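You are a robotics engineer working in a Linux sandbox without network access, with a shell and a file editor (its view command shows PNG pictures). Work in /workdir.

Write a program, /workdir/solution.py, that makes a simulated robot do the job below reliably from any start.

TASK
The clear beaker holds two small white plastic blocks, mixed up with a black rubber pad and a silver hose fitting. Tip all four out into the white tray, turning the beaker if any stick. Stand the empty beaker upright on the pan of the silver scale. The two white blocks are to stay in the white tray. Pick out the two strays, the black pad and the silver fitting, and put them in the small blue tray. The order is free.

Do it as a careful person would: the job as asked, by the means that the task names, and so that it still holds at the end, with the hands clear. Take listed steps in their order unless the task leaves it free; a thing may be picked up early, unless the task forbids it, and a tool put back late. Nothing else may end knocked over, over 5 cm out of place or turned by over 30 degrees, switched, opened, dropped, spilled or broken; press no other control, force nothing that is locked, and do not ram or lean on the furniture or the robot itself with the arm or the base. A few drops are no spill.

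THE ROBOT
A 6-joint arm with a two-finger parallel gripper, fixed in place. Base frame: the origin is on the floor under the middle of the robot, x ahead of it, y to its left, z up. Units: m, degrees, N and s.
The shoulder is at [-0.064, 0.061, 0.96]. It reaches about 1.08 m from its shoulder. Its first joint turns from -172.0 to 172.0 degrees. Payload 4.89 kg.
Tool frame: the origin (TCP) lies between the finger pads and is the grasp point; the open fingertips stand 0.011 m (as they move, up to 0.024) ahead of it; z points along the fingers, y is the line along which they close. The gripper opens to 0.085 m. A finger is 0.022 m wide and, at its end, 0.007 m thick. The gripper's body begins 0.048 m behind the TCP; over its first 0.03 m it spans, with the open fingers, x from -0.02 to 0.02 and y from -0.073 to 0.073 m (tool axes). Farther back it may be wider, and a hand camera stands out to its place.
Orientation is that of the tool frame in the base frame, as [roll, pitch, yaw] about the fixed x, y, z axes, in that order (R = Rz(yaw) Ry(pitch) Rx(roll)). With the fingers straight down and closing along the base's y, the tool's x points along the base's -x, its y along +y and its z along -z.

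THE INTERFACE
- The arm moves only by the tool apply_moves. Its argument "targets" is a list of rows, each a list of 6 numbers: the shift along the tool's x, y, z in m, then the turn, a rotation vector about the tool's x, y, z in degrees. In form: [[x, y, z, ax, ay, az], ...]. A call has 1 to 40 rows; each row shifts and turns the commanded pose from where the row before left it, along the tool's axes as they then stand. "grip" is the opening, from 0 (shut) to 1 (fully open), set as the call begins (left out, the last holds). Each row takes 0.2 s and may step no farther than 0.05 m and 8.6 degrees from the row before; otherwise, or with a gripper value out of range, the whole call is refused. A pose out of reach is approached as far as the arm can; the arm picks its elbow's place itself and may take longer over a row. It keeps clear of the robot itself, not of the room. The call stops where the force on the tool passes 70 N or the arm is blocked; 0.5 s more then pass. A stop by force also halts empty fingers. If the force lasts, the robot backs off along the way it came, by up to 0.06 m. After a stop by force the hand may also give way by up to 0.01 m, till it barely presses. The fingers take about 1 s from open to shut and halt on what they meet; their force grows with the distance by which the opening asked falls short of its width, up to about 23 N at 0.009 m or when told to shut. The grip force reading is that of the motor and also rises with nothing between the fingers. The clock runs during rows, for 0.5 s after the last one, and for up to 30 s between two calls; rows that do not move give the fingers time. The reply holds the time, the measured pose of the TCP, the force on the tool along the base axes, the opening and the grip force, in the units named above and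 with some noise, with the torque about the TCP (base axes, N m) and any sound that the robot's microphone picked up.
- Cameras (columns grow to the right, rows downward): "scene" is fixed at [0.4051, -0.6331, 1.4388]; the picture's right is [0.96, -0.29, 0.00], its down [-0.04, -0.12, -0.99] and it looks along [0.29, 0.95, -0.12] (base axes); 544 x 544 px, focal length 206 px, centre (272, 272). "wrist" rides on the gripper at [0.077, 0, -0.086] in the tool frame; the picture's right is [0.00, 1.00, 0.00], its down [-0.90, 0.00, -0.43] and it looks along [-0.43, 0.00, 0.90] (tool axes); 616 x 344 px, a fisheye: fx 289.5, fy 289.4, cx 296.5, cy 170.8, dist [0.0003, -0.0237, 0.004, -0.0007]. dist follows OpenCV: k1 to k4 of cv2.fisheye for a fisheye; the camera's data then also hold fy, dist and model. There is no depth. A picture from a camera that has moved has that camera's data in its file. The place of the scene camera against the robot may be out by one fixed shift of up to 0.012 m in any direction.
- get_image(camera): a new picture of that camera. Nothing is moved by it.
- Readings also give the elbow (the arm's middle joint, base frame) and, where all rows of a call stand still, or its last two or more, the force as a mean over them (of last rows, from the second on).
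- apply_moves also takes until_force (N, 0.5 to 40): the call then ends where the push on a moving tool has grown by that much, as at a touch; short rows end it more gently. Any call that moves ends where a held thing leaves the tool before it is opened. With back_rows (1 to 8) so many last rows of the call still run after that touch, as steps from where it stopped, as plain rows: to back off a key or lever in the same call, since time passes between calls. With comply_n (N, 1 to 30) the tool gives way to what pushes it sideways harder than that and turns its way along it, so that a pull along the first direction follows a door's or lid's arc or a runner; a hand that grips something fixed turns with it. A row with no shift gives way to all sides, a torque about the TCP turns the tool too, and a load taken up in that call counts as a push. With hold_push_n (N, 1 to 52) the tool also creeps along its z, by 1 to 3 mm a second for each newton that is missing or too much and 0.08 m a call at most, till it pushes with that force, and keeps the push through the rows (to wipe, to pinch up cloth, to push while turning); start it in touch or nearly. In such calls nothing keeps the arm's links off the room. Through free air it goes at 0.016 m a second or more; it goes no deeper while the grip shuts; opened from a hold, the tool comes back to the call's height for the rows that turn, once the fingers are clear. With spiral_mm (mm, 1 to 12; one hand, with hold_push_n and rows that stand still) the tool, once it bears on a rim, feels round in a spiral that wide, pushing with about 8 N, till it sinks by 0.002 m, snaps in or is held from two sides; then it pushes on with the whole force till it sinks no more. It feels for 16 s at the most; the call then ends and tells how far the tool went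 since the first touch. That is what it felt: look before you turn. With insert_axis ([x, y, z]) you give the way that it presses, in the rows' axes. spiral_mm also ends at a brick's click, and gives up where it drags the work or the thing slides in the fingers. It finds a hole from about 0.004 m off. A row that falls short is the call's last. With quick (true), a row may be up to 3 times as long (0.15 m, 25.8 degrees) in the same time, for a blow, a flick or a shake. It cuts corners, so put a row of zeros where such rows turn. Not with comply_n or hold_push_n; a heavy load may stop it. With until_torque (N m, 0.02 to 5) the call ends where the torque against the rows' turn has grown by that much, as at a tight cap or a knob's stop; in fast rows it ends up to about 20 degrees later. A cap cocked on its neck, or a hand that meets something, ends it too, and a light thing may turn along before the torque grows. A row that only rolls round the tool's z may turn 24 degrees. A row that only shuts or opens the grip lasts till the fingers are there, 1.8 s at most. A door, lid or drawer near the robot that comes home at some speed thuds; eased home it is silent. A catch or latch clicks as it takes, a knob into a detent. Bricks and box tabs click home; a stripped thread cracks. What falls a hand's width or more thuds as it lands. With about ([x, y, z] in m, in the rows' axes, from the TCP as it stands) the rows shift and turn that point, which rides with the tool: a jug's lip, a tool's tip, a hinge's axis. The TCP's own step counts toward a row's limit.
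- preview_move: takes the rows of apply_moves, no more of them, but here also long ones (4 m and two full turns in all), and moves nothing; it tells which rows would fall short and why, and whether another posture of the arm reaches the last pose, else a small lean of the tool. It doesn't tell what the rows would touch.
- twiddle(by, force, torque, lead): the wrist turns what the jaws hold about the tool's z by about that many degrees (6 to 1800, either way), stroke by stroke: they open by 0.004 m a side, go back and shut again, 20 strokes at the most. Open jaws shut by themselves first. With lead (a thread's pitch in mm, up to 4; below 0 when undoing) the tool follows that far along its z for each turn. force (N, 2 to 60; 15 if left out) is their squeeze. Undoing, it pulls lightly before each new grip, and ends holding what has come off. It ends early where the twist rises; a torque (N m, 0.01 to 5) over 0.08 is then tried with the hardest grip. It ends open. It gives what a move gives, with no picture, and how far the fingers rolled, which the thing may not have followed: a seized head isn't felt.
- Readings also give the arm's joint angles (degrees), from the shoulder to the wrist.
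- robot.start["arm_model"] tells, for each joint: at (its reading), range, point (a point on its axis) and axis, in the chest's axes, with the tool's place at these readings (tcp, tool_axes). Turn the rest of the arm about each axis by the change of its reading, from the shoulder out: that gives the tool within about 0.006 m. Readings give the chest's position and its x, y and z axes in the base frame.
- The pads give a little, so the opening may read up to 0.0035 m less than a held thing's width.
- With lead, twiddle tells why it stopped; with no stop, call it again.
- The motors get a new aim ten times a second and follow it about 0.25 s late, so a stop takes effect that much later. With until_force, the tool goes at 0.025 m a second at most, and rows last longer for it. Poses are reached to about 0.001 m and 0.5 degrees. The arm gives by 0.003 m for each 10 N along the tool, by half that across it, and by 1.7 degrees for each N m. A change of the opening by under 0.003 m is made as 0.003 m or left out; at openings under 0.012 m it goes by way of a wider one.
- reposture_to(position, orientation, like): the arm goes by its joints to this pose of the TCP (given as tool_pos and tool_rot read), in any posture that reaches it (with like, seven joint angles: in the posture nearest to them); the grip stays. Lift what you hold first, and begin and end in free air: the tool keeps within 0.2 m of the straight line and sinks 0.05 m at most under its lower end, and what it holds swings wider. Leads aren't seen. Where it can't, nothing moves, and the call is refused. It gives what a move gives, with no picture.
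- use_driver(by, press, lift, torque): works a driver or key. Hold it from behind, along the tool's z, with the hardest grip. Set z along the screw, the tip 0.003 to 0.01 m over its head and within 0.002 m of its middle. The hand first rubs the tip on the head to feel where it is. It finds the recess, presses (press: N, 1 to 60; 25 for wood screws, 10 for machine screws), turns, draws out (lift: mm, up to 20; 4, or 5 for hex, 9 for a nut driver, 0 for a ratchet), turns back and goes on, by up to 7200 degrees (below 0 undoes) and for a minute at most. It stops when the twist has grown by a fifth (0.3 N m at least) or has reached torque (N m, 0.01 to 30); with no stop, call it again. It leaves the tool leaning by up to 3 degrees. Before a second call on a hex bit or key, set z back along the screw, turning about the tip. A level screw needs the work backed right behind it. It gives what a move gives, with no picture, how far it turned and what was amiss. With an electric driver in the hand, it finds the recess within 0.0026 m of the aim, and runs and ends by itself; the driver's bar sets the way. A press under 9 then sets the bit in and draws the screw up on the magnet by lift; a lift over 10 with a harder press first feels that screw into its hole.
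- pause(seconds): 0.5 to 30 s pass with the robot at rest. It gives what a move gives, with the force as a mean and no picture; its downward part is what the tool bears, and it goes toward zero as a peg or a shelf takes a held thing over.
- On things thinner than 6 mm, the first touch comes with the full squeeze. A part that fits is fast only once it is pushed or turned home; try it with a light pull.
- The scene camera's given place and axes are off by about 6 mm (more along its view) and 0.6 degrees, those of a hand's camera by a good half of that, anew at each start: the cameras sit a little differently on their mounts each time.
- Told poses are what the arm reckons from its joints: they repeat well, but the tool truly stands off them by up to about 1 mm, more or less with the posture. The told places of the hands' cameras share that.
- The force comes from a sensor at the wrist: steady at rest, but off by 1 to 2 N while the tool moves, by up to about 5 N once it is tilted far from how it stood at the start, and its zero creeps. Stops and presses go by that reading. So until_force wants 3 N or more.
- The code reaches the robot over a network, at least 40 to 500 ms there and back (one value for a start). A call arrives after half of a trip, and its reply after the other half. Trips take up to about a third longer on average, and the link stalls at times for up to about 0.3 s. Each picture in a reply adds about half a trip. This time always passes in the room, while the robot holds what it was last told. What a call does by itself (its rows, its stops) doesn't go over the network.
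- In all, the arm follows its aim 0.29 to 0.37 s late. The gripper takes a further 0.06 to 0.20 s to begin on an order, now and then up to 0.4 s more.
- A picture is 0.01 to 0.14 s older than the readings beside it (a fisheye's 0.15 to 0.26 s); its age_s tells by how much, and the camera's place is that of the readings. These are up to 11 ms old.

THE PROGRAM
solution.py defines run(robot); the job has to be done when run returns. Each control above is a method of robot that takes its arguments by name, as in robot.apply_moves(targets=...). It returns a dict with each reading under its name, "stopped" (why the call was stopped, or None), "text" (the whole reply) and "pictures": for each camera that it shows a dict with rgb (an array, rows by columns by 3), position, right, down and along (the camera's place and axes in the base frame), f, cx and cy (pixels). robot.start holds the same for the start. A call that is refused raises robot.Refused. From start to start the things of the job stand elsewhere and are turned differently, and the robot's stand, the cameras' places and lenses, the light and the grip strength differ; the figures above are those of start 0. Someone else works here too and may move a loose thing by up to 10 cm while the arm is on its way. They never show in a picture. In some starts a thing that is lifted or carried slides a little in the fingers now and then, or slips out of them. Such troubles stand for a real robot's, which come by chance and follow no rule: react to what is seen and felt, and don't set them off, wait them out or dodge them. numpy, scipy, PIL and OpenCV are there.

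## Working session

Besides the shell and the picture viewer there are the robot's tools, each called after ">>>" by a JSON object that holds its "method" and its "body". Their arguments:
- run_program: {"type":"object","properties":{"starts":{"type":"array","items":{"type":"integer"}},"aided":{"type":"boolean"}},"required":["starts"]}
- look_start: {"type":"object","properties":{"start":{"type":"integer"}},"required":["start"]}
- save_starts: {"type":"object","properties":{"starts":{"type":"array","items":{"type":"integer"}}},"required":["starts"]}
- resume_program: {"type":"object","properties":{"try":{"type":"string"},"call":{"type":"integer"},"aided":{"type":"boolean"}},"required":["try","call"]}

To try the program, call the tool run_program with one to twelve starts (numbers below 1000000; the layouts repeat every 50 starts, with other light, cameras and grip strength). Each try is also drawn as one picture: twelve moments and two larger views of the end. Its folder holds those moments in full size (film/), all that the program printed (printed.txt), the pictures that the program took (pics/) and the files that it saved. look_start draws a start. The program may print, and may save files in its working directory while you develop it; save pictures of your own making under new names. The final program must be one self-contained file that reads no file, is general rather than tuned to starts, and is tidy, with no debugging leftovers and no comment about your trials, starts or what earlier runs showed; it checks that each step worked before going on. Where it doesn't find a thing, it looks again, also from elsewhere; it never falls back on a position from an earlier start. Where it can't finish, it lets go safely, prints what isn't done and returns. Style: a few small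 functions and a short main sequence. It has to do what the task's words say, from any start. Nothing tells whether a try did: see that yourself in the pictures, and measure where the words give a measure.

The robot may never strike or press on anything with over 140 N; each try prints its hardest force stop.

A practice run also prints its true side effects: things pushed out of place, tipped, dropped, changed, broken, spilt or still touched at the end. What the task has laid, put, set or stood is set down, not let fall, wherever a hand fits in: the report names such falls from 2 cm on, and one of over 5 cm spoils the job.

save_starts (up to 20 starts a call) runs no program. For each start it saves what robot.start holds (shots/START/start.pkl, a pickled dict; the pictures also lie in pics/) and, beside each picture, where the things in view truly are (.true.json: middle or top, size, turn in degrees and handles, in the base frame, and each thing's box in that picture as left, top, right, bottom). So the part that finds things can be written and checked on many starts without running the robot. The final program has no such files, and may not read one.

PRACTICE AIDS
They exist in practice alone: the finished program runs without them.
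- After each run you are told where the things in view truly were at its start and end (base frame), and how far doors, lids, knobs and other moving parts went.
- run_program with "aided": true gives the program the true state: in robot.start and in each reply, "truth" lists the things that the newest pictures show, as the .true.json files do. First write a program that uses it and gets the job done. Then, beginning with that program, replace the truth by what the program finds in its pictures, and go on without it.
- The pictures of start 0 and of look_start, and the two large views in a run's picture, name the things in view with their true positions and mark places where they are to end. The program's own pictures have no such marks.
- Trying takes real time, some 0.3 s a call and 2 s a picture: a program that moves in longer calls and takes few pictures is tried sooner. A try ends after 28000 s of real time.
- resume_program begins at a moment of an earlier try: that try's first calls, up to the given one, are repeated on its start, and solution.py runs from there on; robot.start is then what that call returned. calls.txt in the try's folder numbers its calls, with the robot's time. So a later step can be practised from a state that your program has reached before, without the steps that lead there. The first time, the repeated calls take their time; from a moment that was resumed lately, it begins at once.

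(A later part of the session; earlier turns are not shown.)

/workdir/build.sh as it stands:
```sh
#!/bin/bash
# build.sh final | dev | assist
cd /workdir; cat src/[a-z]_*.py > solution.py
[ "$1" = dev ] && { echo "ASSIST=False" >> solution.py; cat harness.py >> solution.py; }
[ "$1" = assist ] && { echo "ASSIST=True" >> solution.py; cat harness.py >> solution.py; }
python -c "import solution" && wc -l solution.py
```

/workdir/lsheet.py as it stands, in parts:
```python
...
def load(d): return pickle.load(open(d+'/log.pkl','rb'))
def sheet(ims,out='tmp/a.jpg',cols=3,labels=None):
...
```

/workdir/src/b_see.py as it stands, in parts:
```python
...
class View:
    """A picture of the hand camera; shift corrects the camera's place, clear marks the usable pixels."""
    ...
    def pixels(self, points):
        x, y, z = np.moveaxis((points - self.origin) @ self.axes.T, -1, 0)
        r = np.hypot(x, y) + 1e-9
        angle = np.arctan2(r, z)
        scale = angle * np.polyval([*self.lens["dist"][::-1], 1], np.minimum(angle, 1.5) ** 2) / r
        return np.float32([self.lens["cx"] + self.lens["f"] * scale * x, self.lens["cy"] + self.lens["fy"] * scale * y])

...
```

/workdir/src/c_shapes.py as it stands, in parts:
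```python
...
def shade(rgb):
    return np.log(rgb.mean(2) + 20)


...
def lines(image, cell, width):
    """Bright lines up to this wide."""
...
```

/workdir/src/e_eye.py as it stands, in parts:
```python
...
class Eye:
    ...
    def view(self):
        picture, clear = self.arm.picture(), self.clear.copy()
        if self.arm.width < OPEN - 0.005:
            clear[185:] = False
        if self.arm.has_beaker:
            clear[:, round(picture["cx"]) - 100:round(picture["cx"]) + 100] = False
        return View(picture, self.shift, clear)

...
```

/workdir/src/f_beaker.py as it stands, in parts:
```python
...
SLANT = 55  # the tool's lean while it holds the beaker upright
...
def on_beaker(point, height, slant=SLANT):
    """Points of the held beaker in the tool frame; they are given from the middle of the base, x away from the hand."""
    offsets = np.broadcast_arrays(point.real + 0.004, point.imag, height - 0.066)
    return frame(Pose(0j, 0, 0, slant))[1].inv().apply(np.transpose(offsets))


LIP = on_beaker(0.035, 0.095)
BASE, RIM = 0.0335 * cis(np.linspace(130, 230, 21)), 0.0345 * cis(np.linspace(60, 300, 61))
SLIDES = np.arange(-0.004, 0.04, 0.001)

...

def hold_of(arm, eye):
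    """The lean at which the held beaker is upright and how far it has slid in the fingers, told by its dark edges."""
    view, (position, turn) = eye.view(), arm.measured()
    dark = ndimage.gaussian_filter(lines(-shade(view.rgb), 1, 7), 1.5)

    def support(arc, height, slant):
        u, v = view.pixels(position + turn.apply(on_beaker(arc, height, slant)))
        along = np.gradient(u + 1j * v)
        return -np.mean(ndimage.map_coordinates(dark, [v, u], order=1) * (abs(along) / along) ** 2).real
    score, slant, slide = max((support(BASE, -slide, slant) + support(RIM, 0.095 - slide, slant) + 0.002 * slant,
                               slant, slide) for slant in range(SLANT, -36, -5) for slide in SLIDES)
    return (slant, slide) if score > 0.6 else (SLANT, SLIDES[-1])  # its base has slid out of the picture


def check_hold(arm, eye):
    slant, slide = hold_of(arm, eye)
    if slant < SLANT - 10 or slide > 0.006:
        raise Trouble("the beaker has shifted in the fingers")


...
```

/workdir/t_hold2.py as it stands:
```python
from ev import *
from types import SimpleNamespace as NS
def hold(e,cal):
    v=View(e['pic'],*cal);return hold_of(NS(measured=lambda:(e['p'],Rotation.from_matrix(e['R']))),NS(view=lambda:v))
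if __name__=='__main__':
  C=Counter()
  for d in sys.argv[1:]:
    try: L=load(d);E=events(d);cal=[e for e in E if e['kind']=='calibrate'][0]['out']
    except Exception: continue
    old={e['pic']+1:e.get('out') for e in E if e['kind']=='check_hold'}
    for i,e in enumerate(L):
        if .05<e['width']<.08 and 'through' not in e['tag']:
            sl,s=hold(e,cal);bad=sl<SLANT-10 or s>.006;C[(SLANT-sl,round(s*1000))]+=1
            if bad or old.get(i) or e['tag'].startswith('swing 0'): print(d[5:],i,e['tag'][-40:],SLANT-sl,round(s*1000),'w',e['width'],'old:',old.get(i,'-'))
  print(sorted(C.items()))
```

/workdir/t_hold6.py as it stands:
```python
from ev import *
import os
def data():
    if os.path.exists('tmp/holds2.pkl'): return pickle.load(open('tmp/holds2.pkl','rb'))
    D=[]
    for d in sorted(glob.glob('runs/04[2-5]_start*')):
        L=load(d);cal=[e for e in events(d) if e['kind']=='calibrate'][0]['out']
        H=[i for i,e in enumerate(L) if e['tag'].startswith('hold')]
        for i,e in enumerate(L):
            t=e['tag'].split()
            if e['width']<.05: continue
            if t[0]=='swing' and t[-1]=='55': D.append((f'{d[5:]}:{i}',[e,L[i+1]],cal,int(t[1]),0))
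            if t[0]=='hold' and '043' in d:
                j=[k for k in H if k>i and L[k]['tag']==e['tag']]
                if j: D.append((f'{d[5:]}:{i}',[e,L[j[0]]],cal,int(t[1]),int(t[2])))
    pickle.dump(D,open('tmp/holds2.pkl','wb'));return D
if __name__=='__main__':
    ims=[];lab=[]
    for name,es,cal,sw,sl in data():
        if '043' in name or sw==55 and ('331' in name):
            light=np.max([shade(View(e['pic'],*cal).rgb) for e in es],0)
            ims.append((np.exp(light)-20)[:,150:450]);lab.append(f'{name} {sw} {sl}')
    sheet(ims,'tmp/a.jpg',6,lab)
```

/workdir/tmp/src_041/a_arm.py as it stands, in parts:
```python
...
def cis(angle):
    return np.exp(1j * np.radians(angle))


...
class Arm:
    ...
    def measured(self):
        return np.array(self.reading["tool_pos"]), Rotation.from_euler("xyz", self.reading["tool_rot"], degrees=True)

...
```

View /workdir/tmp/a.jpg

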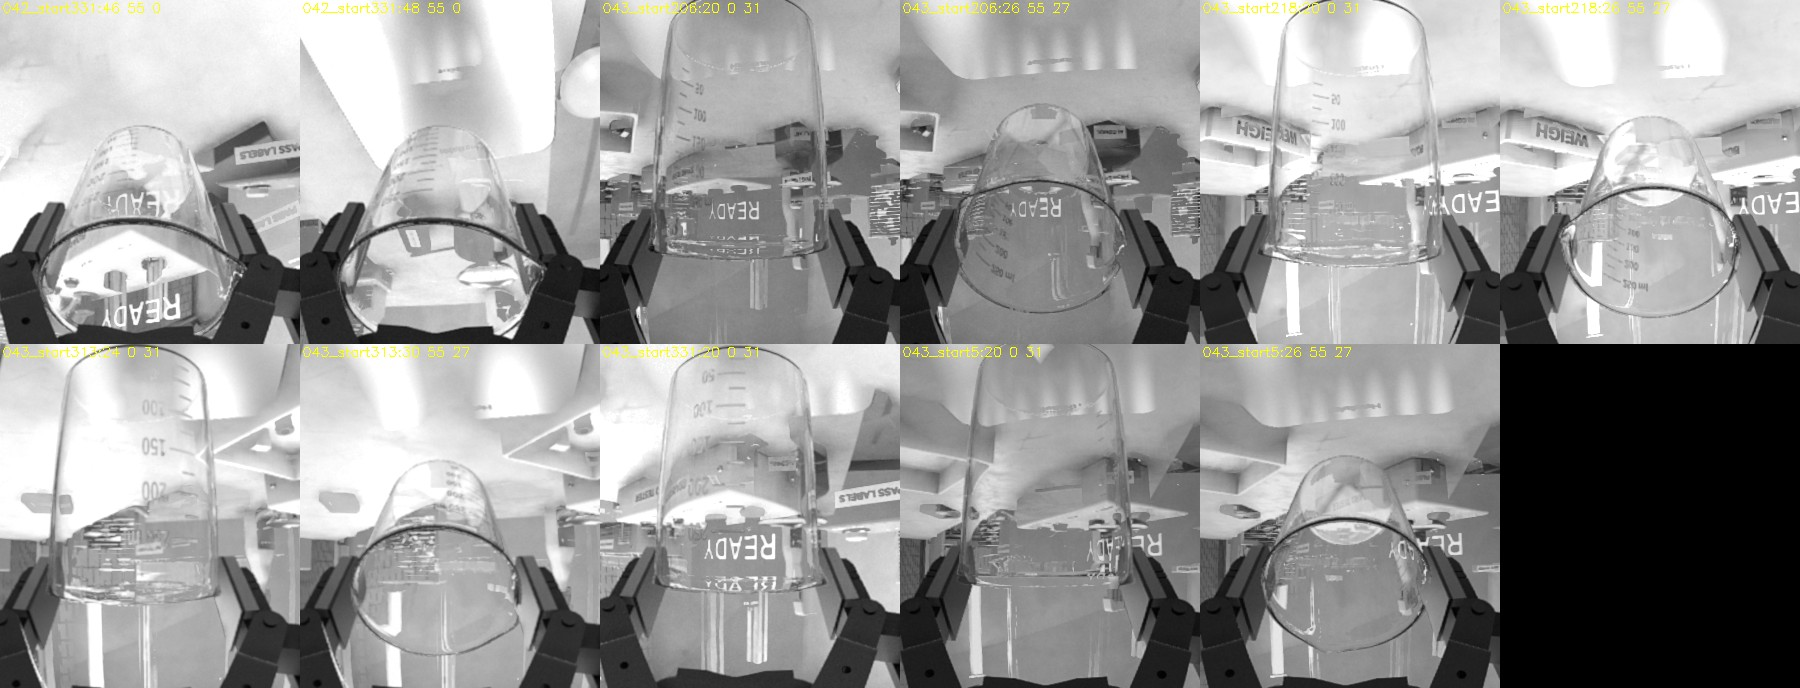

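```bash
cd /workdir; cat > t_hold7.py <<'E'
from t_hold6 import *
SLA=np.arange(SLANT,-26,-5);SL=np.arange(-.004,.04,.001)
DATA=[(n,es[0],View(es[0]['pic'],*cal),np.max([shade(View(e['pic'],*cal).rgb) for e in es],0),sw,sl) for n,es,cal,sw,sl in data()]
def tables(e,view,light,width=7,sig=1.5,dxs=(0,),span=70,gain=.2,r=.0345):
    position,turn=e['p'],Rotation.from_matrix(e['R']);rim=r*cis(np.linspace(180-span,180+span,41))
    dark=ndimage.gaussian_filter(lines(-light*gain,1,width),sig)
    def sup(arc,h,a):
        A=(arc[None,None]+np.array(dxs)[None,:,None])+0*SL[:,None,None];H=h-SL[:,None,None]+0*A.real
        u,v=view.pixels(position+turn.apply(on_beaker(A.ravel(),H.ravel(),a))).reshape(2,*A.shape)
        al=np.gradient(u+1j*v,axis=-1)
        return -np.mean(ndimage.map_coordinates(dark,[v,u],order=1)*(abs(al)/al)**2,-1).real
    return np.array([[sup(BASE,0,a),sup(rim,.095,a)] for a in SLA]).transpose(1,0,2,3)
def report(prior=.001,**k):
    pos=[];neg=[];mar=[]
    for name,e,v,light,sw,sl in DATA:
        B,R=tables(e,v,light,**k);T=(B+R).max(-1)+prior*(SLA[:,None]-SLANT);S=SLANT-SLA
        good=T[abs(S-sw)<=15].max();bad=T[abs(S-sw)>20].max()
        if sw>30: pos.append(good)
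        if sl>25 and sw==0: neg.append(bad)
        else: mar.append((round(good-bad,2),name[4:],sw,sl))
    print(k,f'true>={min(pos):.2f} false<={max(neg):.2f}',sorted(mar)[:3])
if __name__=='__main__':
    np.set_printoptions(legacy='1.25')
    exec(sys.argv[1])
E
python t_hold7.py '
for g in(.2,.5,1):
  for sp in(70,90,120): report(gain=g,span=sp)' > tmp/o1.txt & python t_hold7.py '
for r in(.0345,.0355):
  for w,s in((7,2.5),(9,2),(9,3)):
     for dx in((0,),(-.003,0,.003)): report(gain=.5,span=90,r=r,width=w,sig=s,dxs=dx)' > tmp/o2.txt; wait; cat tmp/o1.txt tmp/o2.txt
```

```text
{'gain': 0.2, 'span': 70} true>=0.31 false<=0.19 [(-0.01, 'start206:37', 28, 0), (-0.0, 'start206:47', 55, 0), (0.03, 'start331:48', 55, 0)]
{'gain': 0.2, 'span': 90} true>=0.24 false<=0.23 [(-0.04, 'start206:37', 28, 0), (-0.03, 'start206:26', 55, 27), (-0.02, 'start206:47', 55, 0)]
{'gain': 0.2, 'span': 120} true>=0.19 false<=0.25 [(-0.1, 'start206:26', 55, 27), (-0.09, 'start206:40', 40, 0), (-0.05, 'start206:42', 40, 0)]
{'gain': 0.5, 'span': 70} true>=0.43 false<=0.31 [(-0.0, 'start206:47', 55, 0), (0.08, 'start331:48', 55, 0), (0.12, 'start206:37', 28, 0)]
{'gain': 0.5, 'span': 90} true>=0.38 false<=0.37 [(0.0, 'start206:26', 55, 27), (0.01, 'start206:47', 55, 0), (0.08, 'start331:48', 55, 0)]
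{'gain': 0.5, 'span': 120} true>=0.30 false<=0.38 [(-0.08, 'start206:26', 55, 27), (0.09, 'start331:48', 55, 0), (0.15, 'start206:37', 28, 0)]
{'gain': 1, 'span': 70} true>=0.51 false<=0.40 [(0.05, 'start206:47', 55, 0), (0.15, 'start331:48', 55, 0), (0.24, 'start206:26', 55, 27)]
{'gain': 1, 'span': 90} true>=0.45 false<=0.41 [(0.06, 'start206:47', 55, 0), (0.08, 'start206:26', 55, 27), (0.15, 'start331:48', 55, 0)]
{'gain': 1, 'span': 120} true>=0.45 false<=0.42 [(0.04, 'start206:26', 55, 27), (0.18, 'start331:48', 55, 0), (0.25, 'start206:47', 55, 0)]
{'gain': 0.5, 'span': 90, 'r': 0.0345, 'width': 7, 'sig': 2.5, 'dxs': (0,)} true>=0.29 false<=0.31 [(-0.03, 'start206:26', 55, 27), (-0.02, 'start206:47', 55, 0), (0.04, 'start331:48', 55, 0)]
{'gain': 0.5, 'span': 90, 'r': 0.0345, 'width': 7, 'sig': 2.5, 'dxs': (-0.003, 0, 0.003)} true>=0.29 false<=0.31 [(-0.27, 'start5:26', 55, 27), (-0.03, 'start206:47', 55, 0), (-0.01, 'start206:26', 55, 27)]
{'gain': 0.5, 'span': 90, 'r': 0.0345, 'width': 9, 'sig': 2, 'dxs': (0,)} true>=0.35 false<=0.39 [(-0.07, 'start206:26', 55, 27), (-0.0, 'start331:48', 55, 0), (0.01, 'start206:37', 28, 0)]
{'gain': 0.5, 'span': 90, 'r': 0.0345, 'width': 9, 'sig': 2, 'dxs': (-0.003, 0, 0.003)} true>=0.35 false<=0.39 [(-0.4, 'start5:26', 55, 27), (-0.08, 'start331:48', 55, 0), (-0.06, 'start206:26', 55, 27)]
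{'gain': 0.5, 'span': 90, 'r': 0.0345, 'width': 9, 'sig': 3, 'dxs': (0,)} true>=0.28 false<=0.31 [(-0.1, 'start206:26', 55, 27), (-0.07, 'start5:26', 55, 27), (-0.02, 'start331:48', 55, 0)]
{'gain': 0.5, 'span': 90, 'r': 0.0345, 'width': 9, 'sig': 3, 'dxs': (-0.003, 0, 0.003)} true>=0.28 false<=0.32 [(-0.35, 'start5:26', 55, 27), (-0.11, 'start206:26', 55, 27), (-0.04, 'start331:48', 55, 0)]
{'gain': 0.5, 'span': 90, 'r': 0.0355, 'width': 7, 'sig': 2.5, 'dxs': (0,)} true>=0.26 false<=0.24 [(-0.02, 'start206:47', 55, 0), (0.04, 'start206:26', 55, 27), (0.04, 'start206:37', 28, 0)]
{'gain': 0.5, 'span': 90, 'r': 0.0355, 'width': 7, 'sig': 2.5, 'dxs': (-0.003, 0, 0.003)} true>=0.26 false<=0.33 [(-0.25, 'start5:26', 55, 27), (-0.24, 'start206:26', 55, 27), (-0.14, 'start218:26', 55, 27)]
{'gain': 0.5, 'span': 90, 'r': 0.0355, 'width': 9, 'sig': 2, 'dxs': (0,)} true>=0.32 false<=0.33 [(-0.0, 'start206:37', 28, 0), (0.02, 'start206:47', 55, 0), (0.06, 'start331:48', 55, 0)]
{'gain': 0.5, 'span': 90, 'r': 0.0355, 'width': 9, 'sig': 2, 'dxs': (-0.003, 0, 0.003)} true>=0.34 false<=0.40 [(-0.35, 'start5:26', 55, 27), (-0.34, 'start206:26', 55, 27), (-0.17, 'start218:26', 55, 27)]
{'gain': 0.5, 'span': 90, 'r': 0.0355, 'width': 9, 'sig': 3, 'dxs': (0,)} true>=0.26 false<=0.30 [(0.01, 'start206:37', 28, 0), (0.01, 'start206:47', 55, 0), (0.01, 'start5:26', 55, 27)]
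{'gain': 0.5, 'span': 90, 'r': 0.0355, 'width': 9, 'sig': 3, 'dxs': (-0.003, 0, 0.003)} true>=0.27 false<=0.32 [(-0.31, 'start5:26', 55, 27), (-0.28, 'start206:26', 55, 27), (-0.2, 'start218:26', 55, 27)]
```

```bash
cd /workdir; cat > t_hold8.py <<'E'
from t_hold7 import *
np.set_printoptions(legacy='1.25')
def show(prior=.001,all=False,**k):
    ims=[];lab=[]
    for name,e,v,light,sw,sl in DATA:
        if not all and not (sl>25 or sw==55): continue
        B,R=tables(e,v,light,**k);T=(B+R).max(-1)+prior*(SLA[:,None]-SLANT);S=SLANT-SLA
        def best(m):
            X=T*m[:,None];i,j=np.unravel_index(X.argmax(),X.shape);return S[i],round(SL[j]*1000),round(T[i,j],2),round(B[i,j].max(),2),round(R[i,j].max(),2)
        g,b=best(abs(S-sw)<=15),best(abs(S-sw)>30);print(name,sw,sl,'good',g,'bad',b)
        im=np.dstack([(np.exp(light)-20).clip(0,255)]*3).astype(np.uint8).copy();Rr=Rotation.from_matrix(e['R'])
        for h,col in((g,(0,255,0)),(b,(255,0,0))):
            for arc,z in((BASE,0),(.0345*cis(np.linspace(90,270,25)),.095)):
                for u,w in v.pixels(e['p']+Rr.apply(on_beaker(arc,z-h[1]/1000,SLANT-h[0]))).T: cv2.circle(im,(int(u),int(w)),1,col,-1)
        ims.append(im[:,150:450]);lab.append(name[4:])
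    sheet(ims,'tmp/a.jpg',6,lab)
exec(sys.argv[1])
E
python t_hold8.py 'show(gain=1,span=90)'
```

```text
042_start122:46 55 0 good (55, 4, 1.06, 0.42, 0.7) bad (15, 31, 0.18, -0.01, 0.21)
042_start122:48 55 0 good (55, 4, 1.04, 0.47, 0.63) bad (5, -1, 0.19, 0.07, 0.13)
042_start206:45 55 0 good (55, 3, 0.91, 0.45, 0.51) bad (20, 27, 0.24, -0.0, 0.26)
042_start206:47 55 0 good (55, 2, 0.45, 0.15, 0.35) bad (20, 27, 0.22, -0.03, 0.27)
042_start218:45 55 0 good (55, 4, 1.12, 0.57, 0.6) bad (15, 30, 0.2, 0.0, 0.21)
042_start218:47 55 0 good (55, 3, 1.03, 0.47, 0.61) bad (10, -1, 0.26, 0.11, 0.16)
042_start331:46 55 0 good (55, 3, 0.82, 0.39, 0.49) bad (20, 28, 0.21, 0.0, 0.23)
042_start331:48 55 0 good (55, 3, 0.59, 0.15, 0.49) bad (10, -3, 0.22, 0.02, 0.22)
043_start206:20 0 31 good (0, 31, 0.37, 0.19, 0.19) bad (80, 8, 0.41, 0.17, 0.32)
043_start206:26 55 27 good (50, 32, 0.49, 0.16, 0.38) bad (20, 7, 0.19, 0.11, 0.11)
043_start218:20 0 31 good (0, 31, 0.42, 0.2, 0.22) bad (80, 4, 0.33, 0.13, 0.28)
043_start218:26 55 27 good (55, 30, 0.88, 0.41, 0.52) bad (0, 16, 0.13, 0.0, 0.13)
043_start313:24 0 31 good (0, 29, 0.77, 0.77, -0.01) bad (75, 4, 0.31, 0.19, 0.2)
043_start313:30 55 27 good (55, 32, 1.07, 0.51, 0.62) bad (20, 38, 0.17, 0.0, 0.19)
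043_start331:20 0 31 good (0, 29, 0.62, 0.61, 0.01) bad (45, 28, 0.4, 0.29, 0.15)
043_start5:20 0 31 good (5, 31, 0.21, 0.0, 0.21) bad (80, 7, 0.25, 0.08, 0.25)
043_start5:26 55 27 good (55, 29, 0.89, 0.41, 0.54) bad (20, 36, 0.21, 0.01, 0.22)
```

View /workdir/tmp/a.jpg

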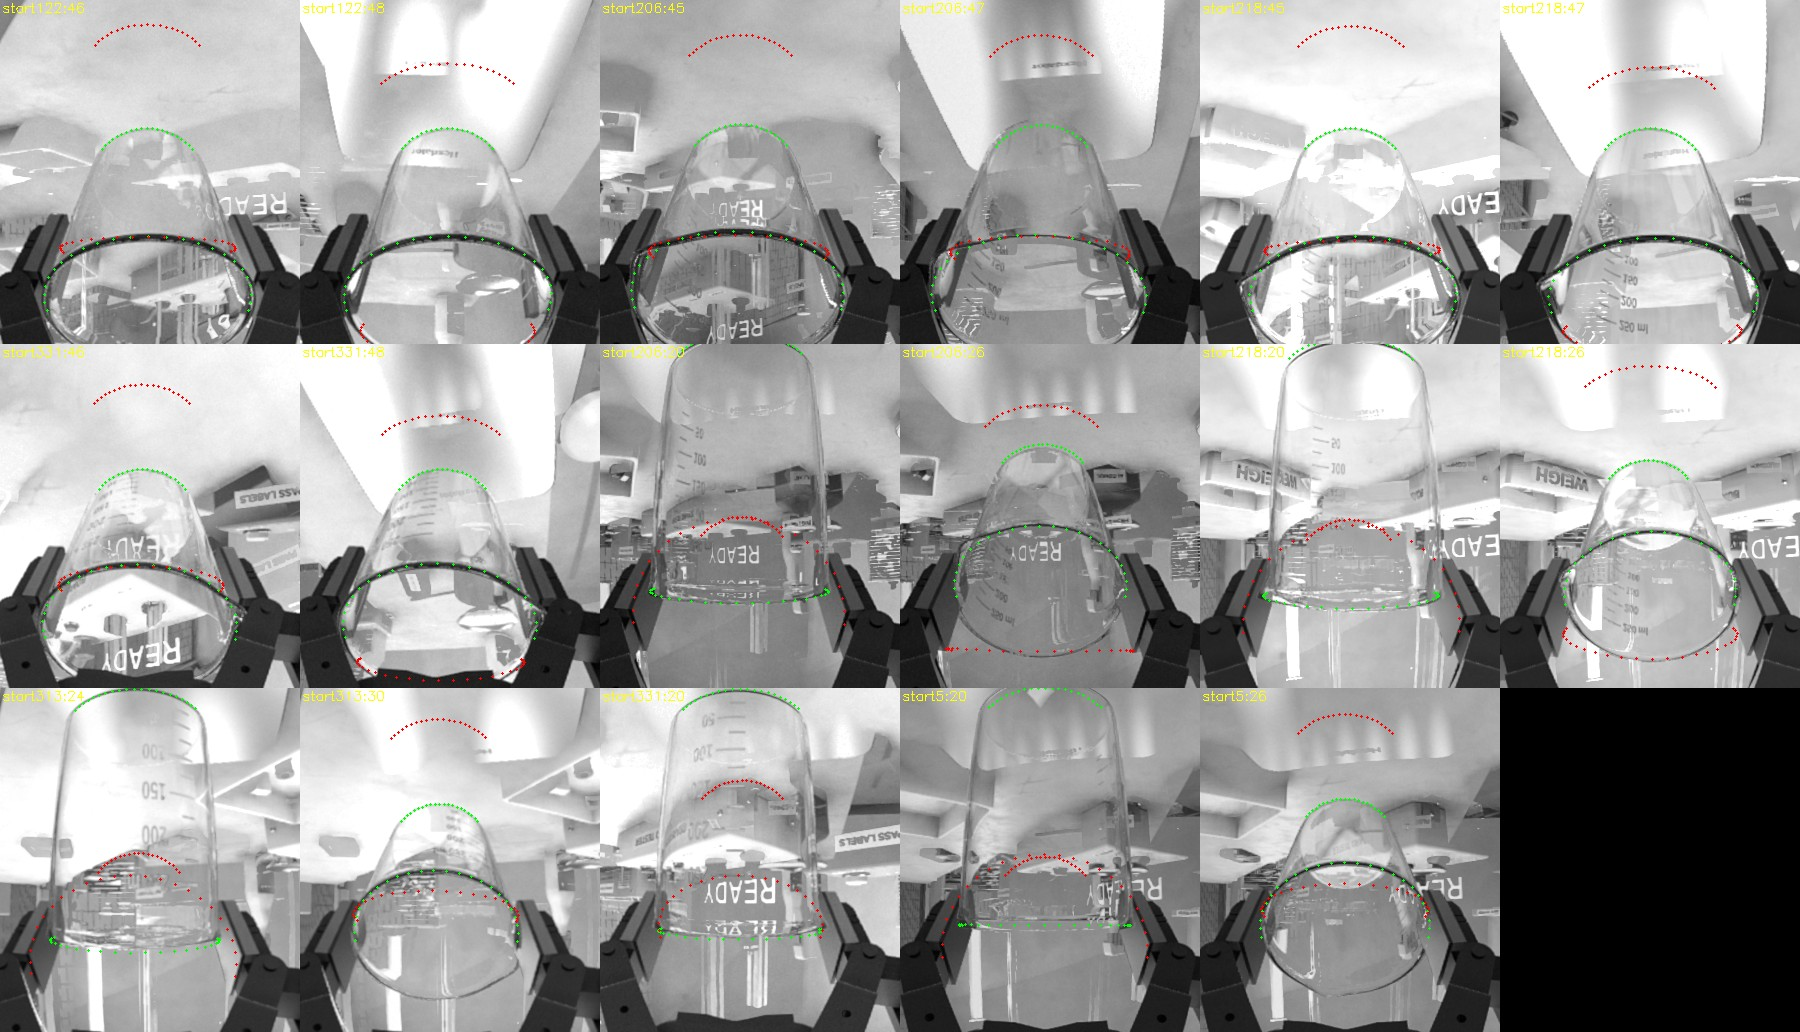

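```bash
cd /workdir; python - <<'E'
s=open('t_hold7.py').read()
s=s.replace("gain=.2,r=.0345):","gain=.2,r=.0345,pc=None):").replace("        return -np.mean(ndimage.map_coordinates(dark,[v,u],order=1)*(abs(al)/al)**2,-1).real","        x=-(ndimage.map_coordinates(dark,[v,u],order=1)*(abs(al)/al)**2).real\n        return np.percentile(x,pc,-1) if pc else x.mean(-1)")
s=s.replace("bad=T[abs(S-sw)>20].max()","bad=T[abs(S-sw)>30].max()")
open('t_hold7.py','w').write(s)
E
python t_hold7.py '
for g in(.3,1):
  for sp in(45,60):
    for pc in(None,50,30): report(gain=g,span=sp,pc=pc)' > tmp/o1.txt & python t_hold7.py '
for r in(.0345,.0355):
  for w,s in((7,1),(7,2),(10,1.5)):
     for pc in(None,40): report(gain=.6,span=55,r=r,width=w,sig=s,pc=pc)' > tmp/o2.txt; wait; cat tmp/o1.txt tmp/o2.txt
```

```text
{'gain': 0.3, 'span': 45, 'pc': None} true>=0.52 false<=0.16 [(0.1, 'start206:47', 55, 0), (0.24, 'start206:37', 28, 0), (0.24, 'start331:48', 55, 0)]
{'gain': 0.3, 'span': 45, 'pc': 50} true>=0.58 false<=0.15 [(0.06, 'start206:47', 55, 0), (0.08, 'start331:48', 55, 0), (0.09, 'start331:46', 55, 0)]
{'gain': 0.3, 'span': 45, 'pc': 30} true>=0.51 false<=0.02 [(0.09, 'start206:37', 28, 0), (0.15, 'start206:47', 55, 0), (0.3, 'start331:48', 55, 0)]
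{'gain': 0.3, 'span': 60, 'pc': None} true>=0.44 false<=0.17 [(0.07, 'start206:47', 55, 0), (0.13, 'start206:37', 28, 0), (0.23, 'start331:48', 55, 0)]
{'gain': 0.3, 'span': 60, 'pc': 50} true>=0.54 false<=0.10 [(0.11, 'start206:47', 55, 0), (0.19, 'start206:37', 28, 0), (0.28, 'start331:48', 55, 0)]
{'gain': 0.3, 'span': 60, 'pc': 30} true>=0.40 false<=0.02 [(0.06, 'start206:37', 28, 0), (0.1, 'start206:47', 55, 0), (0.35, 'start331:48', 55, 0)]
{'gain': 1, 'span': 45, 'pc': None} true>=0.69 false<=0.42 [(0.24, 'start206:47', 55, 0), (0.37, 'start331:48', 55, 0), (0.44, 'start206:37', 28, 0)]
{'gain': 1, 'span': 45, 'pc': 50} true>=0.70 false<=0.45 [(0.12, 'start206:47', 55, 0), (0.16, 'start331:48', 55, 0), (0.4, 'start331:46', 55, 0)]
{'gain': 1, 'span': 45, 'pc': 30} true>=0.56 false<=0.23 [(0.18, 'start206:47', 55, 0), (0.28, 'start206:37', 28, 0), (0.31, 'start331:48', 55, 0)]
{'gain': 1, 'span': 60, 'pc': None} true>=0.57 false<=0.39 [(0.18, 'start206:47', 55, 0), (0.35, 'start206:37', 28, 0), (0.38, 'start331:48', 55, 0)]
{'gain': 1, 'span': 60, 'pc': 50} true>=0.63 false<=0.37 [(0.13, 'start206:47', 55, 0), (0.36, 'start331:48', 55, 0), (0.58, 'start206:37', 28, 0)]
{'gain': 1, 'span': 60, 'pc': 30} true>=0.49 false<=0.24 [(0.15, 'start206:47', 55, 0), (0.28, 'start206:37', 28, 0), (0.39, 'start331:48', 55, 0)]
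{'gain': 0.6, 'span': 55, 'r': 0.0345, 'width': 7, 'sig': 1, 'pc': None} true>=0.65 false<=0.32 [(0.19, 'start206:47', 55, 0), (0.35, 'start206:37', 28, 0), (0.37, 'start331:48', 55, 0)]
{'gain': 0.6, 'span': 55, 'r': 0.0345, 'width': 7, 'sig': 1, 'pc': 40} true>=0.66 false<=0.20 [(0.24, 'start206:47', 55, 0), (0.37, 'start206:37', 28, 0), (0.48, 'start331:48', 55, 0)]
{'gain': 0.6, 'span': 55, 'r': 0.0345, 'width': 7, 'sig': 2, 'pc': None} true>=0.48 false<=0.26 [(0.13, 'start206:47', 55, 0), (0.28, 'start206:37', 28, 0), (0.29, 'start331:48', 55, 0)]
{'gain': 0.6, 'span': 55, 'r': 0.0345, 'width': 7, 'sig': 2, 'pc': 40} true>=0.49 false<=0.14 [(0.1, 'start206:47', 55, 0), (0.26, 'start206:37', 28, 0), (0.28, 'start331:48', 55, 0)]
{'gain': 0.6, 'span': 55, 'r': 0.0345, 'width': 10, 'sig': 1.5, 'pc': None} true>=0.60 false<=0.46 [(0.17, 'start206:47', 55, 0), (0.33, 'start331:48', 55, 0), (0.37, 'start206:45', 55, 0)]
{'gain': 0.6, 'span': 55, 'r': 0.0345, 'width': 10, 'sig': 1.5, 'pc': 40} true>=0.61 false<=0.15 [(0.16, 'start206:47', 55, 0), (0.34, 'start206:37', 28, 0), (0.34, 'start331:48', 55, 0)]
{'gain': 0.6, 'span': 55, 'r': 0.0355, 'width': 7, 'sig': 1, 'pc': None} true>=0.61 false<=0.38 [(0.23, 'start206:37', 28, 0), (0.26, 'start206:47', 55, 0), (0.42, 'start331:48', 55, 0)]
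{'gain': 0.6, 'span': 55, 'r': 0.0355, 'width': 7, 'sig': 1, 'pc': 40} true>=0.66 false<=0.21 [(0.37, 'start206:37', 28, 0), (0.41, 'start331:48', 55, 0), (0.46, 'start206:47', 55, 0)]
{'gain': 0.6, 'span': 55, 'r': 0.0355, 'width': 7, 'sig': 2, 'pc': None} true>=0.46 false<=0.27 [(0.15, 'start206:47', 55, 0), (0.21, 'start206:37', 28, 0), (0.32, 'start331:48', 55, 0)]
{'gain': 0.6, 'span': 55, 'r': 0.0355, 'width': 7, 'sig': 2, 'pc': 40} true>=0.49 false<=0.14 [(0.18, 'start206:47', 55, 0), (0.25, 'start331:48', 55, 0), (0.26, 'start206:37', 28, 0)]
{'gain': 0.6, 'span': 55, 'r': 0.0355, 'width': 10, 'sig': 1.5, 'pc': None} true>=0.58 false<=0.46 [(0.18, 'start206:47', 55, 0), (0.34, 'start331:48', 55, 0), (0.35, 'start206:37', 28, 0)]
{'gain': 0.6, 'span': 55, 'r': 0.0355, 'width': 10, 'sig': 1.5, 'pc': 40} true>=0.56 false<=0.16 [(0.29, 'start206:47', 55, 0), (0.32, 'start331:48', 55, 0), (0.38, 'start206:37', 28, 0)]
```

```bash
cd /workdir; cat > t_hold9.py <<'E'
import t_hold7,t_hold5
from t_hold7 import *
np.set_printoptions(legacy='1.25')
if sys.argv[1]=='1':
    t_hold7.DATA[:]=[(n,e,(v:=View(e['pic'],*cal)),shade(v.rgb),sw,sl) for n,e,cal,sw,sl in t_hold5.data()]
for g in(.3,.5):
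  for pc in(35,25):
    for s in (.01,1): report(gain=g,span=50,pc=pc,sig=s,r=.035)
E
python t_hold9.py 1 > tmp/o1.txt & python t_hold9.py 2 > tmp/o2.txt; wait; cat tmp/o1.txt; echo; cat tmp/o2.txt
```

```text
{'gain': 0.3, 'span': 50, 'pc': 35, 'sig': 0.01, 'r': 0.035} true>=0.78 false<=0.08 [(0.3, 'start206:30', 45, 10), (0.43, 'start12:18', 0, 0), (0.49, 'start12:14', 0, 0)]
{'gain': 0.3, 'span': 50, 'pc': 35, 'sig': 1, 'r': 0.035} true>=0.60 false<=0.10 [(0.3, 'start12:18', 0, 0), (0.37, 'start206:30', 45, 10), (0.38, 'start12:14', 0, 0)]
{'gain': 0.3, 'span': 50, 'pc': 25, 'sig': 0.01, 'r': 0.035} true>=0.31 false<=0.03 [(0.16, 'start12:18', 0, 0), (0.2, 'start12:14', 0, 0), (0.3, 'start206:24', 30, 27)]
{'gain': 0.3, 'span': 50, 'pc': 25, 'sig': 1, 'r': 0.035} true>=0.37 false<=0.07 [(0.16, 'start12:18', 0, 0), (0.21, 'start12:14', 0, 0), (0.37, 'start12:16', 0, 0)]
{'gain': 0.5, 'span': 50, 'pc': 35, 'sig': 0.01, 'r': 0.035} true>=0.86 false<=0.17 [(0.41, 'start206:30', 45, 10), (0.62, 'start12:18', 0, 0), (0.66, 'start206:16', 62, 30)]
{'gain': 0.5, 'span': 50, 'pc': 35, 'sig': 1, 'r': 0.035} true>=0.63 false<=0.17 [(0.43, 'start12:18', 0, 0), (0.44, 'start206:30', 45, 10), (0.5, 'start331:24', 30, 27)]
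{'gain': 0.5, 'span': 50, 'pc': 25, 'sig': 0.01, 'r': 0.035} true>=0.33 false<=0.09 [(0.24, 'start12:18', 0, 0), (0.26, 'start12:14', 0, 0), (0.33, 'start331:26', 55, 27)]
{'gain': 0.5, 'span': 50, 'pc': 25, 'sig': 1, 'r': 0.035} true>=0.39 false<=0.09 [(0.22, 'start12:18', 0, 0), (0.29, 'start12:14', 0, 0), (0.39, 'start331:26', 55, 27)]

{'gain': 0.3, 'span': 50, 'pc': 35, 'sig': 0.01, 'r': 0.035} true>=0.72 false<=0.06 [(0.11, 'start206:37', 28, 0), (0.49, 'start206:47', 55, 0), (0.52, 'start206:45', 55, 0)]
{'gain': 0.3, 'span': 50, 'pc': 35, 'sig': 1, 'r': 0.035} true>=0.62 false<=0.04 [(0.11, 'start206:37', 28, 0), (0.41, 'start206:47', 55, 0), (0.49, 'start206:45', 55, 0)]
{'gain': 0.3, 'span': 50, 'pc': 25, 'sig': 0.01, 'r': 0.035} true>=0.67 false<=0.04 [(0.06, 'start206:37', 28, 0), (0.5, 'start331:32', 15, 0), (0.63, 'start122:35', 28, 0)]
{'gain': 0.3, 'span': 50, 'pc': 25, 'sig': 1, 'r': 0.035} true>=0.57 false<=0.01 [(0.05, 'start206:37', 28, 0), (0.42, 'start206:47', 55, 0), (0.44, 'start331:32', 15, 0)]
{'gain': 0.5, 'span': 50, 'pc': 35, 'sig': 0.01, 'r': 0.035} true>=0.81 false<=0.16 [(0.22, 'start206:37', 28, 0), (0.56, 'start206:47', 55, 0), (0.71, 'start206:45', 55, 0)]
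{'gain': 0.5, 'span': 50, 'pc': 35, 'sig': 1, 'r': 0.035} true>=0.68 false<=0.13 [(0.21, 'start206:37', 28, 0), (0.44, 'start206:47', 55, 0), (0.52, 'start331:48', 55, 0)]
{'gain': 0.5, 'span': 50, 'pc': 25, 'sig': 0.01, 'r': 0.035} true>=0.73 false<=0.13 [(0.12, 'start206:37', 28, 0), (0.73, 'start206:47', 55, 0), (0.73, 'start331:32', 15, 0)]
{'gain': 0.5, 'span': 50, 'pc': 25, 'sig': 1, 'r': 0.035} true>=0.61 false<=0.09 [(0.09, 'start206:37', 28, 0), (0.45, 'start206:47', 55, 0), (0.48, 'start331:48', 55, 0)]
```

```bash
cd /workdir; python - <<'E'
p='src/f_beaker.py';s=open(p).read()
old=s[s.index('def hold_of'):s.index('def check_hold')]
new='''def hold_of(arm, eye):
    """The lean at which the held beaker is upright, and how far it has slid, told by the dark arcs of base and rim."""
    view, (position, turn) = eye.view(), arm.measured()
    dark = lines(-shade(view.rgb) / 2, 1, 7)

    def support(radius, height, slant):
        u, v = view.pixels(position + turn.apply(on_beaker(radius * NEAR_SIDE, height, slant)))
        along = np.gradient(u + 1j * v)
        return np.percentile(-np.real(ndimage.map_coordinates(dark, [v, u], order=1) * (abs(along) / along) ** 2), 35)
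    score, slant, slide = max((support(0.0335, -slide, slant) + support(0.035, 0.095 - slide, slant) + slant / 500,
                               slant, slide) for slant in range(SLANT, -31, -5) for slide in SLIDES)
    return (slant, slide) if score > 0.45 else (SLANT, SLIDES[-1])  # no arc shows if it has slid straight to its rim


'''
s=s.replace(old,new)
s=s.replace('''BASE, RIM = 0.0335 * cis(np.linspace(130, 230, 21)), 0.0345 * cis(np.linspace(60, 300, 61))
''','''NEAR_SIDE = cis(np.linspace(130, 230, 41))
''')
open(p,'w').write(s)
E
cat > t_hold10.py <<'E'
from t_hold2 import *
C=Counter()
for n,e,cal,sw,sl in pickle.load(open('tmp/holds.pkl','rb')):
    a,s=hold(e,cal);C[SLANT-a-sw]+=1
    if abs(SLANT-a-sw)>10 or abs(s*1000-sl)>9: print(n,sw,sl,'->',SLANT-a,round(s*1000))
print(sorted(C.items()))
E
sed -i "s/if bad or old.get(i) or e\['tag'\].startswith('swing 0')/if bad or isinstance(old.get(i),str)/" t_hold2.py
(python t_hold10.py; python t_hold2.py runs/02[1-5]_start*) > tmp/o1.txt 2>&1 & python t_hold2.py runs/02[67]_start* runs/03[12]_start* runs/041_start* > tmp/o2.txt 2>&1; wait; cat tmp/o1.txt tmp/o2.txt
```

```text
042_start122:48 55 0 -> 40 16
042_start206:40 40 0 -> 20 14
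042_start206:47 55 0 -> 35 19
042_start218:27 0 0 -> 0 10
042_start331:41 40 0 -> 30 9
042_start331:43 40 0 -> 25 12
042_start331:46 55 0 -> 40 16
042_start331:48 55 0 -> 30 22
043_start206:24 30 27 -> 30 38
043_start331:26 55 27 -> 40 36
043_start5:32 70 20 -> 50 33
043_start12:20 0 31 -> 25 4
021_start12:14 0 0 -> 15 11
021_start12:16 0 0 -> 15 12
041_start206:16 62 30 -> 40 38
[(-25, 1), (-22, 1), (-20, 3), (-15, 4), (-10, 5), (-5, 5), (-3, 1), (0, 40), (2, 5), (5, 11), (10, 3), (15, 2), (25, 1)]
021_start12 12 pour/take_beaker/check_hold/view/picture 0 39 w 0.0683 old: Trouble the beaker has slid in the fingers
021_start12 14 pour/take_beaker/check_hold/view/picture 15 11 w 0.068 old: Trouble the beaker has slid in the fingers
021_start12 16 pour/take_beaker/check_hold/view/picture 15 12 w 0.068 old: Trouble the beaker has slid in the fingers
021_start5 12 pour/take_beaker/check_hold/view/picture 0 39 w 0.0693 old: Trouble the beaker has slid in the fingers
025_start37 16 igh/past_beaker/locate/look/view/picture 15 3 w 0.072 old: -
[((0, -3), 15), ((0, -2), 43), ((0, -1), 20), ((0, 0), 2), ((0, 39), 2), ((5, -3), 1), ((5, -2), 4), ((5, -1), 6), ((5, 0), 4), ((5, 1), 2), ((10, 2), 1), ((10, 3), 1), ((15, 3), 1), ((15, 11), 1), ((15, 12), 1)]
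026_start51 12 pour/take_beaker/check_hold/view/picture 0 39 w 0.0683 old: Trouble the beaker has slid in the fingers
026_start51 18 igh/past_beaker/locate/look/view/picture 15 1 w 0.0675 old: -
026_start58 16 igh/past_beaker/locate/look/view/picture 25 -1 w 0.0676 old: -
032_start152 12 pour/take_beaker/check_hold/view/picture 25 29 w 0.0707 old: Trouble the beaker has slid in the fingers
041_start206 16 igh/past_beaker/locate/look/view/picture 40 38 w 0.0685 old: -
[((0, -4), 4), ((0, -3), 31), ((0, -2), 110), ((0, -1), 54), ((0, 0), 5), ((0, 39), 1), ((5, -4), 1), ((5, -3), 2), ((5, -2), 5), ((5, -1), 16), ((5, 0), 14), ((5, 1), 2), ((10, -1), 2), ((10, 0), 1), ((15, 1), 1), ((25, -1), 1), ((25, 29), 1), ((40, 38), 1)]
```

```bash
cd /workdir; cat > t_hold11.py <<'E'
import t_hold7,t_hold5
from t_hold7 import *
np.set_printoptions(legacy='1.25')
D=[(n,e,(v:=View(e['pic'],*cal)),shade(v.rgb),sw,sl) for n,e,cal,sw,sl in t_hold5.data()]
def errs(**k):
    TT=[(tables(e,v,light,**k),n,sw,sl) for n,e,v,light,sw,sl in D]
    for prior in(0,.001):
        E=[];pos=[];neg=[]
        for (B,R),n,sw,sl in TT:
            T=(B+R).max(-1)+prior*(SLA[:,None]-SLANT);i,j=np.unravel_index(T.argmax(),T.shape);S=SLANT-SLA
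            est=S[i] if T[i,j]>.35 else 0;E.append((abs(est-sw),est-sw,n[4:]))
            if sw>30: pos.append(T[i,j])
            if sl>25 and sw==0: neg.append(T[S>20].max())
        print(k,prior,f'true>={min(pos):.2f} false<={max(neg):.2f} mean',round(np.mean([x[0] for x in E]),1),[x[1:] for x in sorted(E)[-4:]])
exec(sys.argv[1])
E
python t_hold11.py 'for sp in(50,60,70): errs(gain=.5,span=sp,pc=35,sig=.01,r=.035)' > tmp/o1.txt & python t_hold11.py 'for sp,r,s in((60,.0345,.01),(60,.035,1),(65,.0355,.01)): errs(gain=.5,span=sp,pc=35,sig=s,r=r)' > tmp/o2.txt; wait; cat tmp/o1.txt tmp/o2.txt
```

```text
Traceback (most recent call last):
  File "/workdir/t_hold11.py", line 15, in <module>
    exec(sys.argv[1])
    ~~~~^^^^^^^^^^^^^
  File "<string>", line 1, in <module>
  File "/workdir/t_hold11.py", line 6, in errs
    TT=[(tables(e,v,light,**k),n,sw,sl) for n,e,v,light,sw,sl in D]
         ~~~~~~^^^^^^^^^^^^^^^
  File "/workdir/t_hold7.py", line 13, in tables
    return np.array([[sup(BASE,0,a),sup(rim,.095,a)] for a in SLA]).transpose(1,0,2,3)
                          ^^^^
NameError: name 'BASE' is not defined
Traceback (most recent call last):
  File "/workdir/t_hold11.py", line 15, in <module>
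    exec(sys.argv[1])
    ~~~~^^^^^^^^^^^^^
  File "<string>", line 1, in <module>
  File "/workdir/t_hold11.py", line 6, in errs
    TT=[(tables(e,v,light,**k),n,sw,sl) for n,e,v,light,sw,sl in D]
         ~~~~~~^^^^^^^^^^^^^^^
  File "/workdir/t_hold7.py", line 13, in tables
    return np.array([[sup(BASE,0,a),sup(rim,.095,a)] for a in SLA]).transpose(1,0,2,3)
                          ^^^^
NameError: name 'BASE' is not defined
```

```bash
cd /workdir; sed -i 's/sup(BASE,0,a)/sup(rim*.0335\/r,0,a)/' t_hold7.py
python t_hold11.py 'for sp in(50,60,70): errs(gain=.5,span=sp,pc=35,sig=.01,r=.035)' > tmp/o1.txt & python t_hold11.py 'for sp,r,s in((60,.0345,.01),(60,.035,1),(65,.0355,.01)): errs(gain=.5,span=sp,pc=35,sig=s,r=r)' > tmp/o2.txt; wait; cat tmp/o1.txt tmp/o2.txt
```

```text
{'gain': 0.5, 'span': 50, 'pc': 35, 'sig': 0.01, 'r': 0.035} 0 true>=0.92 false<=0.46 mean 3.4 [(15, 'start12:14'), (15, 'start12:16'), (-25, 'start331:48'), (25, 'start12:20')]
{'gain': 0.5, 'span': 50, 'pc': 35, 'sig': 0.01, 'r': 0.035} 0.001 true>=0.86 false<=0.43 mean 3.9 [(15, 'start12:14'), (15, 'start12:16'), (-25, 'start331:48'), (25, 'start12:20')]
{'gain': 0.5, 'span': 60, 'pc': 35, 'sig': 0.01, 'r': 0.035} 0 true>=0.75 false<=0.19 mean 3.8 [(-15, 'start206:42'), (20, 'start331:26'), (-25, 'start331:46'), (-25, 'start331:48')]
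{'gain': 0.5, 'span': 60, 'pc': 35, 'sig': 0.01, 'r': 0.035} 0.001 true>=0.72 false<=0.17 mean 4.1 [(-20, 'start206:42'), (20, 'start331:26'), (-25, 'start331:46'), (-25, 'start331:48')]
{'gain': 0.5, 'span': 70, 'pc': 35, 'sig': 0.01, 'r': 0.035} 0 true>=0.58 false<=0.07 mean 3.4 [(-20, 'start206:42'), (20, 'start206:26'), (20, 'start206:28'), (20, 'start331:26')]
{'gain': 0.5, 'span': 70, 'pc': 35, 'sig': 0.01, 'r': 0.035} 0.001 true>=0.53 false<=0.03 mean 4.0 [(-20, 'start206:42'), (20, 'start206:26'), (20, 'start206:28'), (20, 'start331:26')]
{'gain': 0.5, 'span': 60, 'pc': 35, 'sig': 0.01, 'r': 0.0345} 0 true>=0.77 false<=0.19 mean 3.4 [(-15, 'start218:24'), (-15, 'start218:42'), (-20, 'start206:42'), (-20, 'start331:26')]
{'gain': 0.5, 'span': 60, 'pc': 35, 'sig': 0.01, 'r': 0.0345} 0.001 true>=0.73 false<=0.17 mean 4.0 [(-15, 'start218:42'), (-15, 'start331:43'), (-20, 'start206:42'), (-20, 'start331:26')]
{'gain': 0.5, 'span': 60, 'pc': 35, 'sig': 1, 'r': 0.035} 0 true>=0.56 false<=0.20 mean 3.4 [(-15, 'start331:43'), (15, 'start12:14'), (20, 'start331:26'), (-25, 'start331:48')]
{'gain': 0.5, 'span': 60, 'pc': 35, 'sig': 1, 'r': 0.035} 0.001 true>=0.51 false<=0.17 mean 3.7 [(-20, 'start206:42'), (20, 'start331:26'), (-25, 'start331:46'), (-25, 'start331:48')]
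{'gain': 0.5, 'span': 65, 'pc': 35, 'sig': 0.01, 'r': 0.0355} 0 true>=0.65 false<=0.14 mean 3.9 [(15, 'start206:28'), (20, 'start206:26'), (20, 'start331:26'), (-25, 'start331:48')]
{'gain': 0.5, 'span': 65, 'pc': 35, 'sig': 0.01, 'r': 0.0355} 0.001 true>=0.61 false<=0.10 mean 3.9 [(15, 'start206:28'), (20, 'start206:26'), (20, 'start331:26'), (-25, 'start331:48')]
```

```bash
cd /workdir; python - <<'E'
p='src/f_beaker.py';s=open(p).read()
old=s[s.index('    score, slant, slide = max('):s.index('def check_hold')]
new='''    score, slant, slide = max((support(0.0335, -slide, slant) + support(0.0345, 0.095 - slide, slant), slant, slide)
                              for slant in range(SLANT, -31, -5) for slide in SLIDES)
    return (slant, slide) if score > 0.35 else (SLANT, SLIDES[-1])  # no arc shows if it has slid straight to its rim


'''
s=s.replace(old,new).replace('np.linspace(130, 230, 41)','np.linspace(120, 240, 41)')
open(p,'w').write(s)
E
(python t_hold10.py; python t_hold2.py runs/02[1-5]_start*) > tmp/o1.txt 2>&1 & python t_hold2.py runs/02[67]_start* runs/03[12]_start* runs/041_start* > tmp/o2.txt 2>&1; wait; cat tmp/o1.txt tmp/o2.txt
```

```text
042_start206:35 28 0 -> 35 11
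042_start206:40 40 0 -> 25 11
042_start206:42 40 0 -> 20 14
042_start218:27 0 0 -> 0 10
042_start218:42 40 0 -> 25 11
042_start218:47 55 0 -> 45 12
042_start331:43 40 0 -> 30 9
043_start206:24 30 27 -> 30 39
043_start206:30 45 10 -> 35 26
043_start206:32 70 20 -> 80 33
043_start218:24 30 27 -> 15 37
043_start331:26 55 27 -> 35 38
043_start5:32 70 20 -> 60 31
021_start12:14 0 0 -> 0 39
021_start12:18 0 0 -> 0 39
[(-20, 2), (-15, 3), (-10, 7), (-5, 4), (-3, 1), (-2, 1), (0, 44), (2, 4), (5, 13), (7, 1), (10, 2)]
021_start12 12 pour/take_beaker/check_hold/view/picture 0 39 w 0.0683 old: Trouble the beaker has slid in the fingers
021_start12 14 pour/take_beaker/check_hold/view/picture 0 39 w 0.068 old: Trouble the beaker has slid in the fingers
021_start12 16 pour/take_beaker/check_hold/view/picture 5 3 w 0.068 old: Trouble the beaker has slid in the fingers
021_start12 18 pour/take_beaker/check_hold/view/picture 0 39 w 0.0689 old: 0.35630059242248535
021_start5 12 pour/take_beaker/check_hold/view/picture 0 39 w 0.0693 old: Trouble the beaker has slid in the fingers
[((0, -3), 14), ((0, -2), 31), ((0, -1), 17), ((0, 0), 1), ((0, 39), 4), ((5, -3), 1), ((5, -2), 4), ((5, -1), 8), ((5, 0), 16), ((5, 1), 5), ((5, 3), 1), ((10, 0), 1), ((10, 1), 1)]
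026_start51 12 pour/take_beaker/check_hold/view/picture 0 39 w 0.0683 old: Trouble the beaker has slid in the fingers
026_start58 16 igh/past_beaker/locate/look/view/picture 25 -1 w 0.0676 old: -
032_start152 12 pour/take_beaker/check_hold/view/picture 15 34 w 0.0707 old: Trouble the beaker has slid in the fingers
041_start206 16 igh/past_beaker/locate/look/view/picture 60 31 w 0.0685 old: -
[((0, -4), 2), ((0, -3), 22), ((0, -2), 88), ((0, -1), 46), ((0, 0), 3), ((0, 39), 1), ((5, -4), 2), ((5, -3), 2), ((5, -2), 8), ((5, -1), 29), ((5, 0), 25), ((5, 1), 12), ((10, -1), 2), ((10, 0), 2), ((10, 1), 2), ((10, 2), 1), ((10, 3), 2), ((15, 34), 1), ((25, -1), 1), ((60, 31), 1)]
```

```bash
cd /workdir; cat t_bset.py | head -30; cat t_blob.py | head -30; ./build.sh dev
```

```text
from ev import *
out=[]
for d in sorted(glob.glob('runs/02[1-9]*_start*')+glob.glob('runs/03*_start*')):
    try: E=events(d)
    except Exception: continue
    if not any(e['kind']=='covered_in' for e in E) or not any(e['kind']=='calibrate' for e in E): continue
    L=load(d);cal=[e for e in E if e['kind']=='calibrate'][0]['out'];seen=set()
    for e in E:
        if e['kind']=='covered_in' and e['pic'] not in seen:
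            seen.add(e['pic'])
            tray=F([x for x in e['args'] if isa(x,'Found')][0])
            out.append(dict(d=d[5:].replace('_start',':'),at=e['at'],pic=L[e['pic']]['pic'],cal=cal,tray=tray[:3],k=e['pic'],w=L[e['pic']]['width']))
pickle.dump(out,open('tmp/bset.pkl','wb'));print(len(out))
import collections;print(collections.Counter(o['at'] for o in out))
from ev import *
import collections
S=pickle.load(open('tmp/bset.pkl','rb'));R=collections.defaultdict(list)
for o in S:
    p=covered_in(View(o['pic'],*o['cal']),Found(*o['tray'],BLUE_TRAY))
    R[o['d']].append(('m' if 'move_to' in o['at'] else 'c')+','.join(str(len(x)) for x in p))
for d,v in R.items(): print(d,' '.join(v),end=' | ')
1070 solution.py
```

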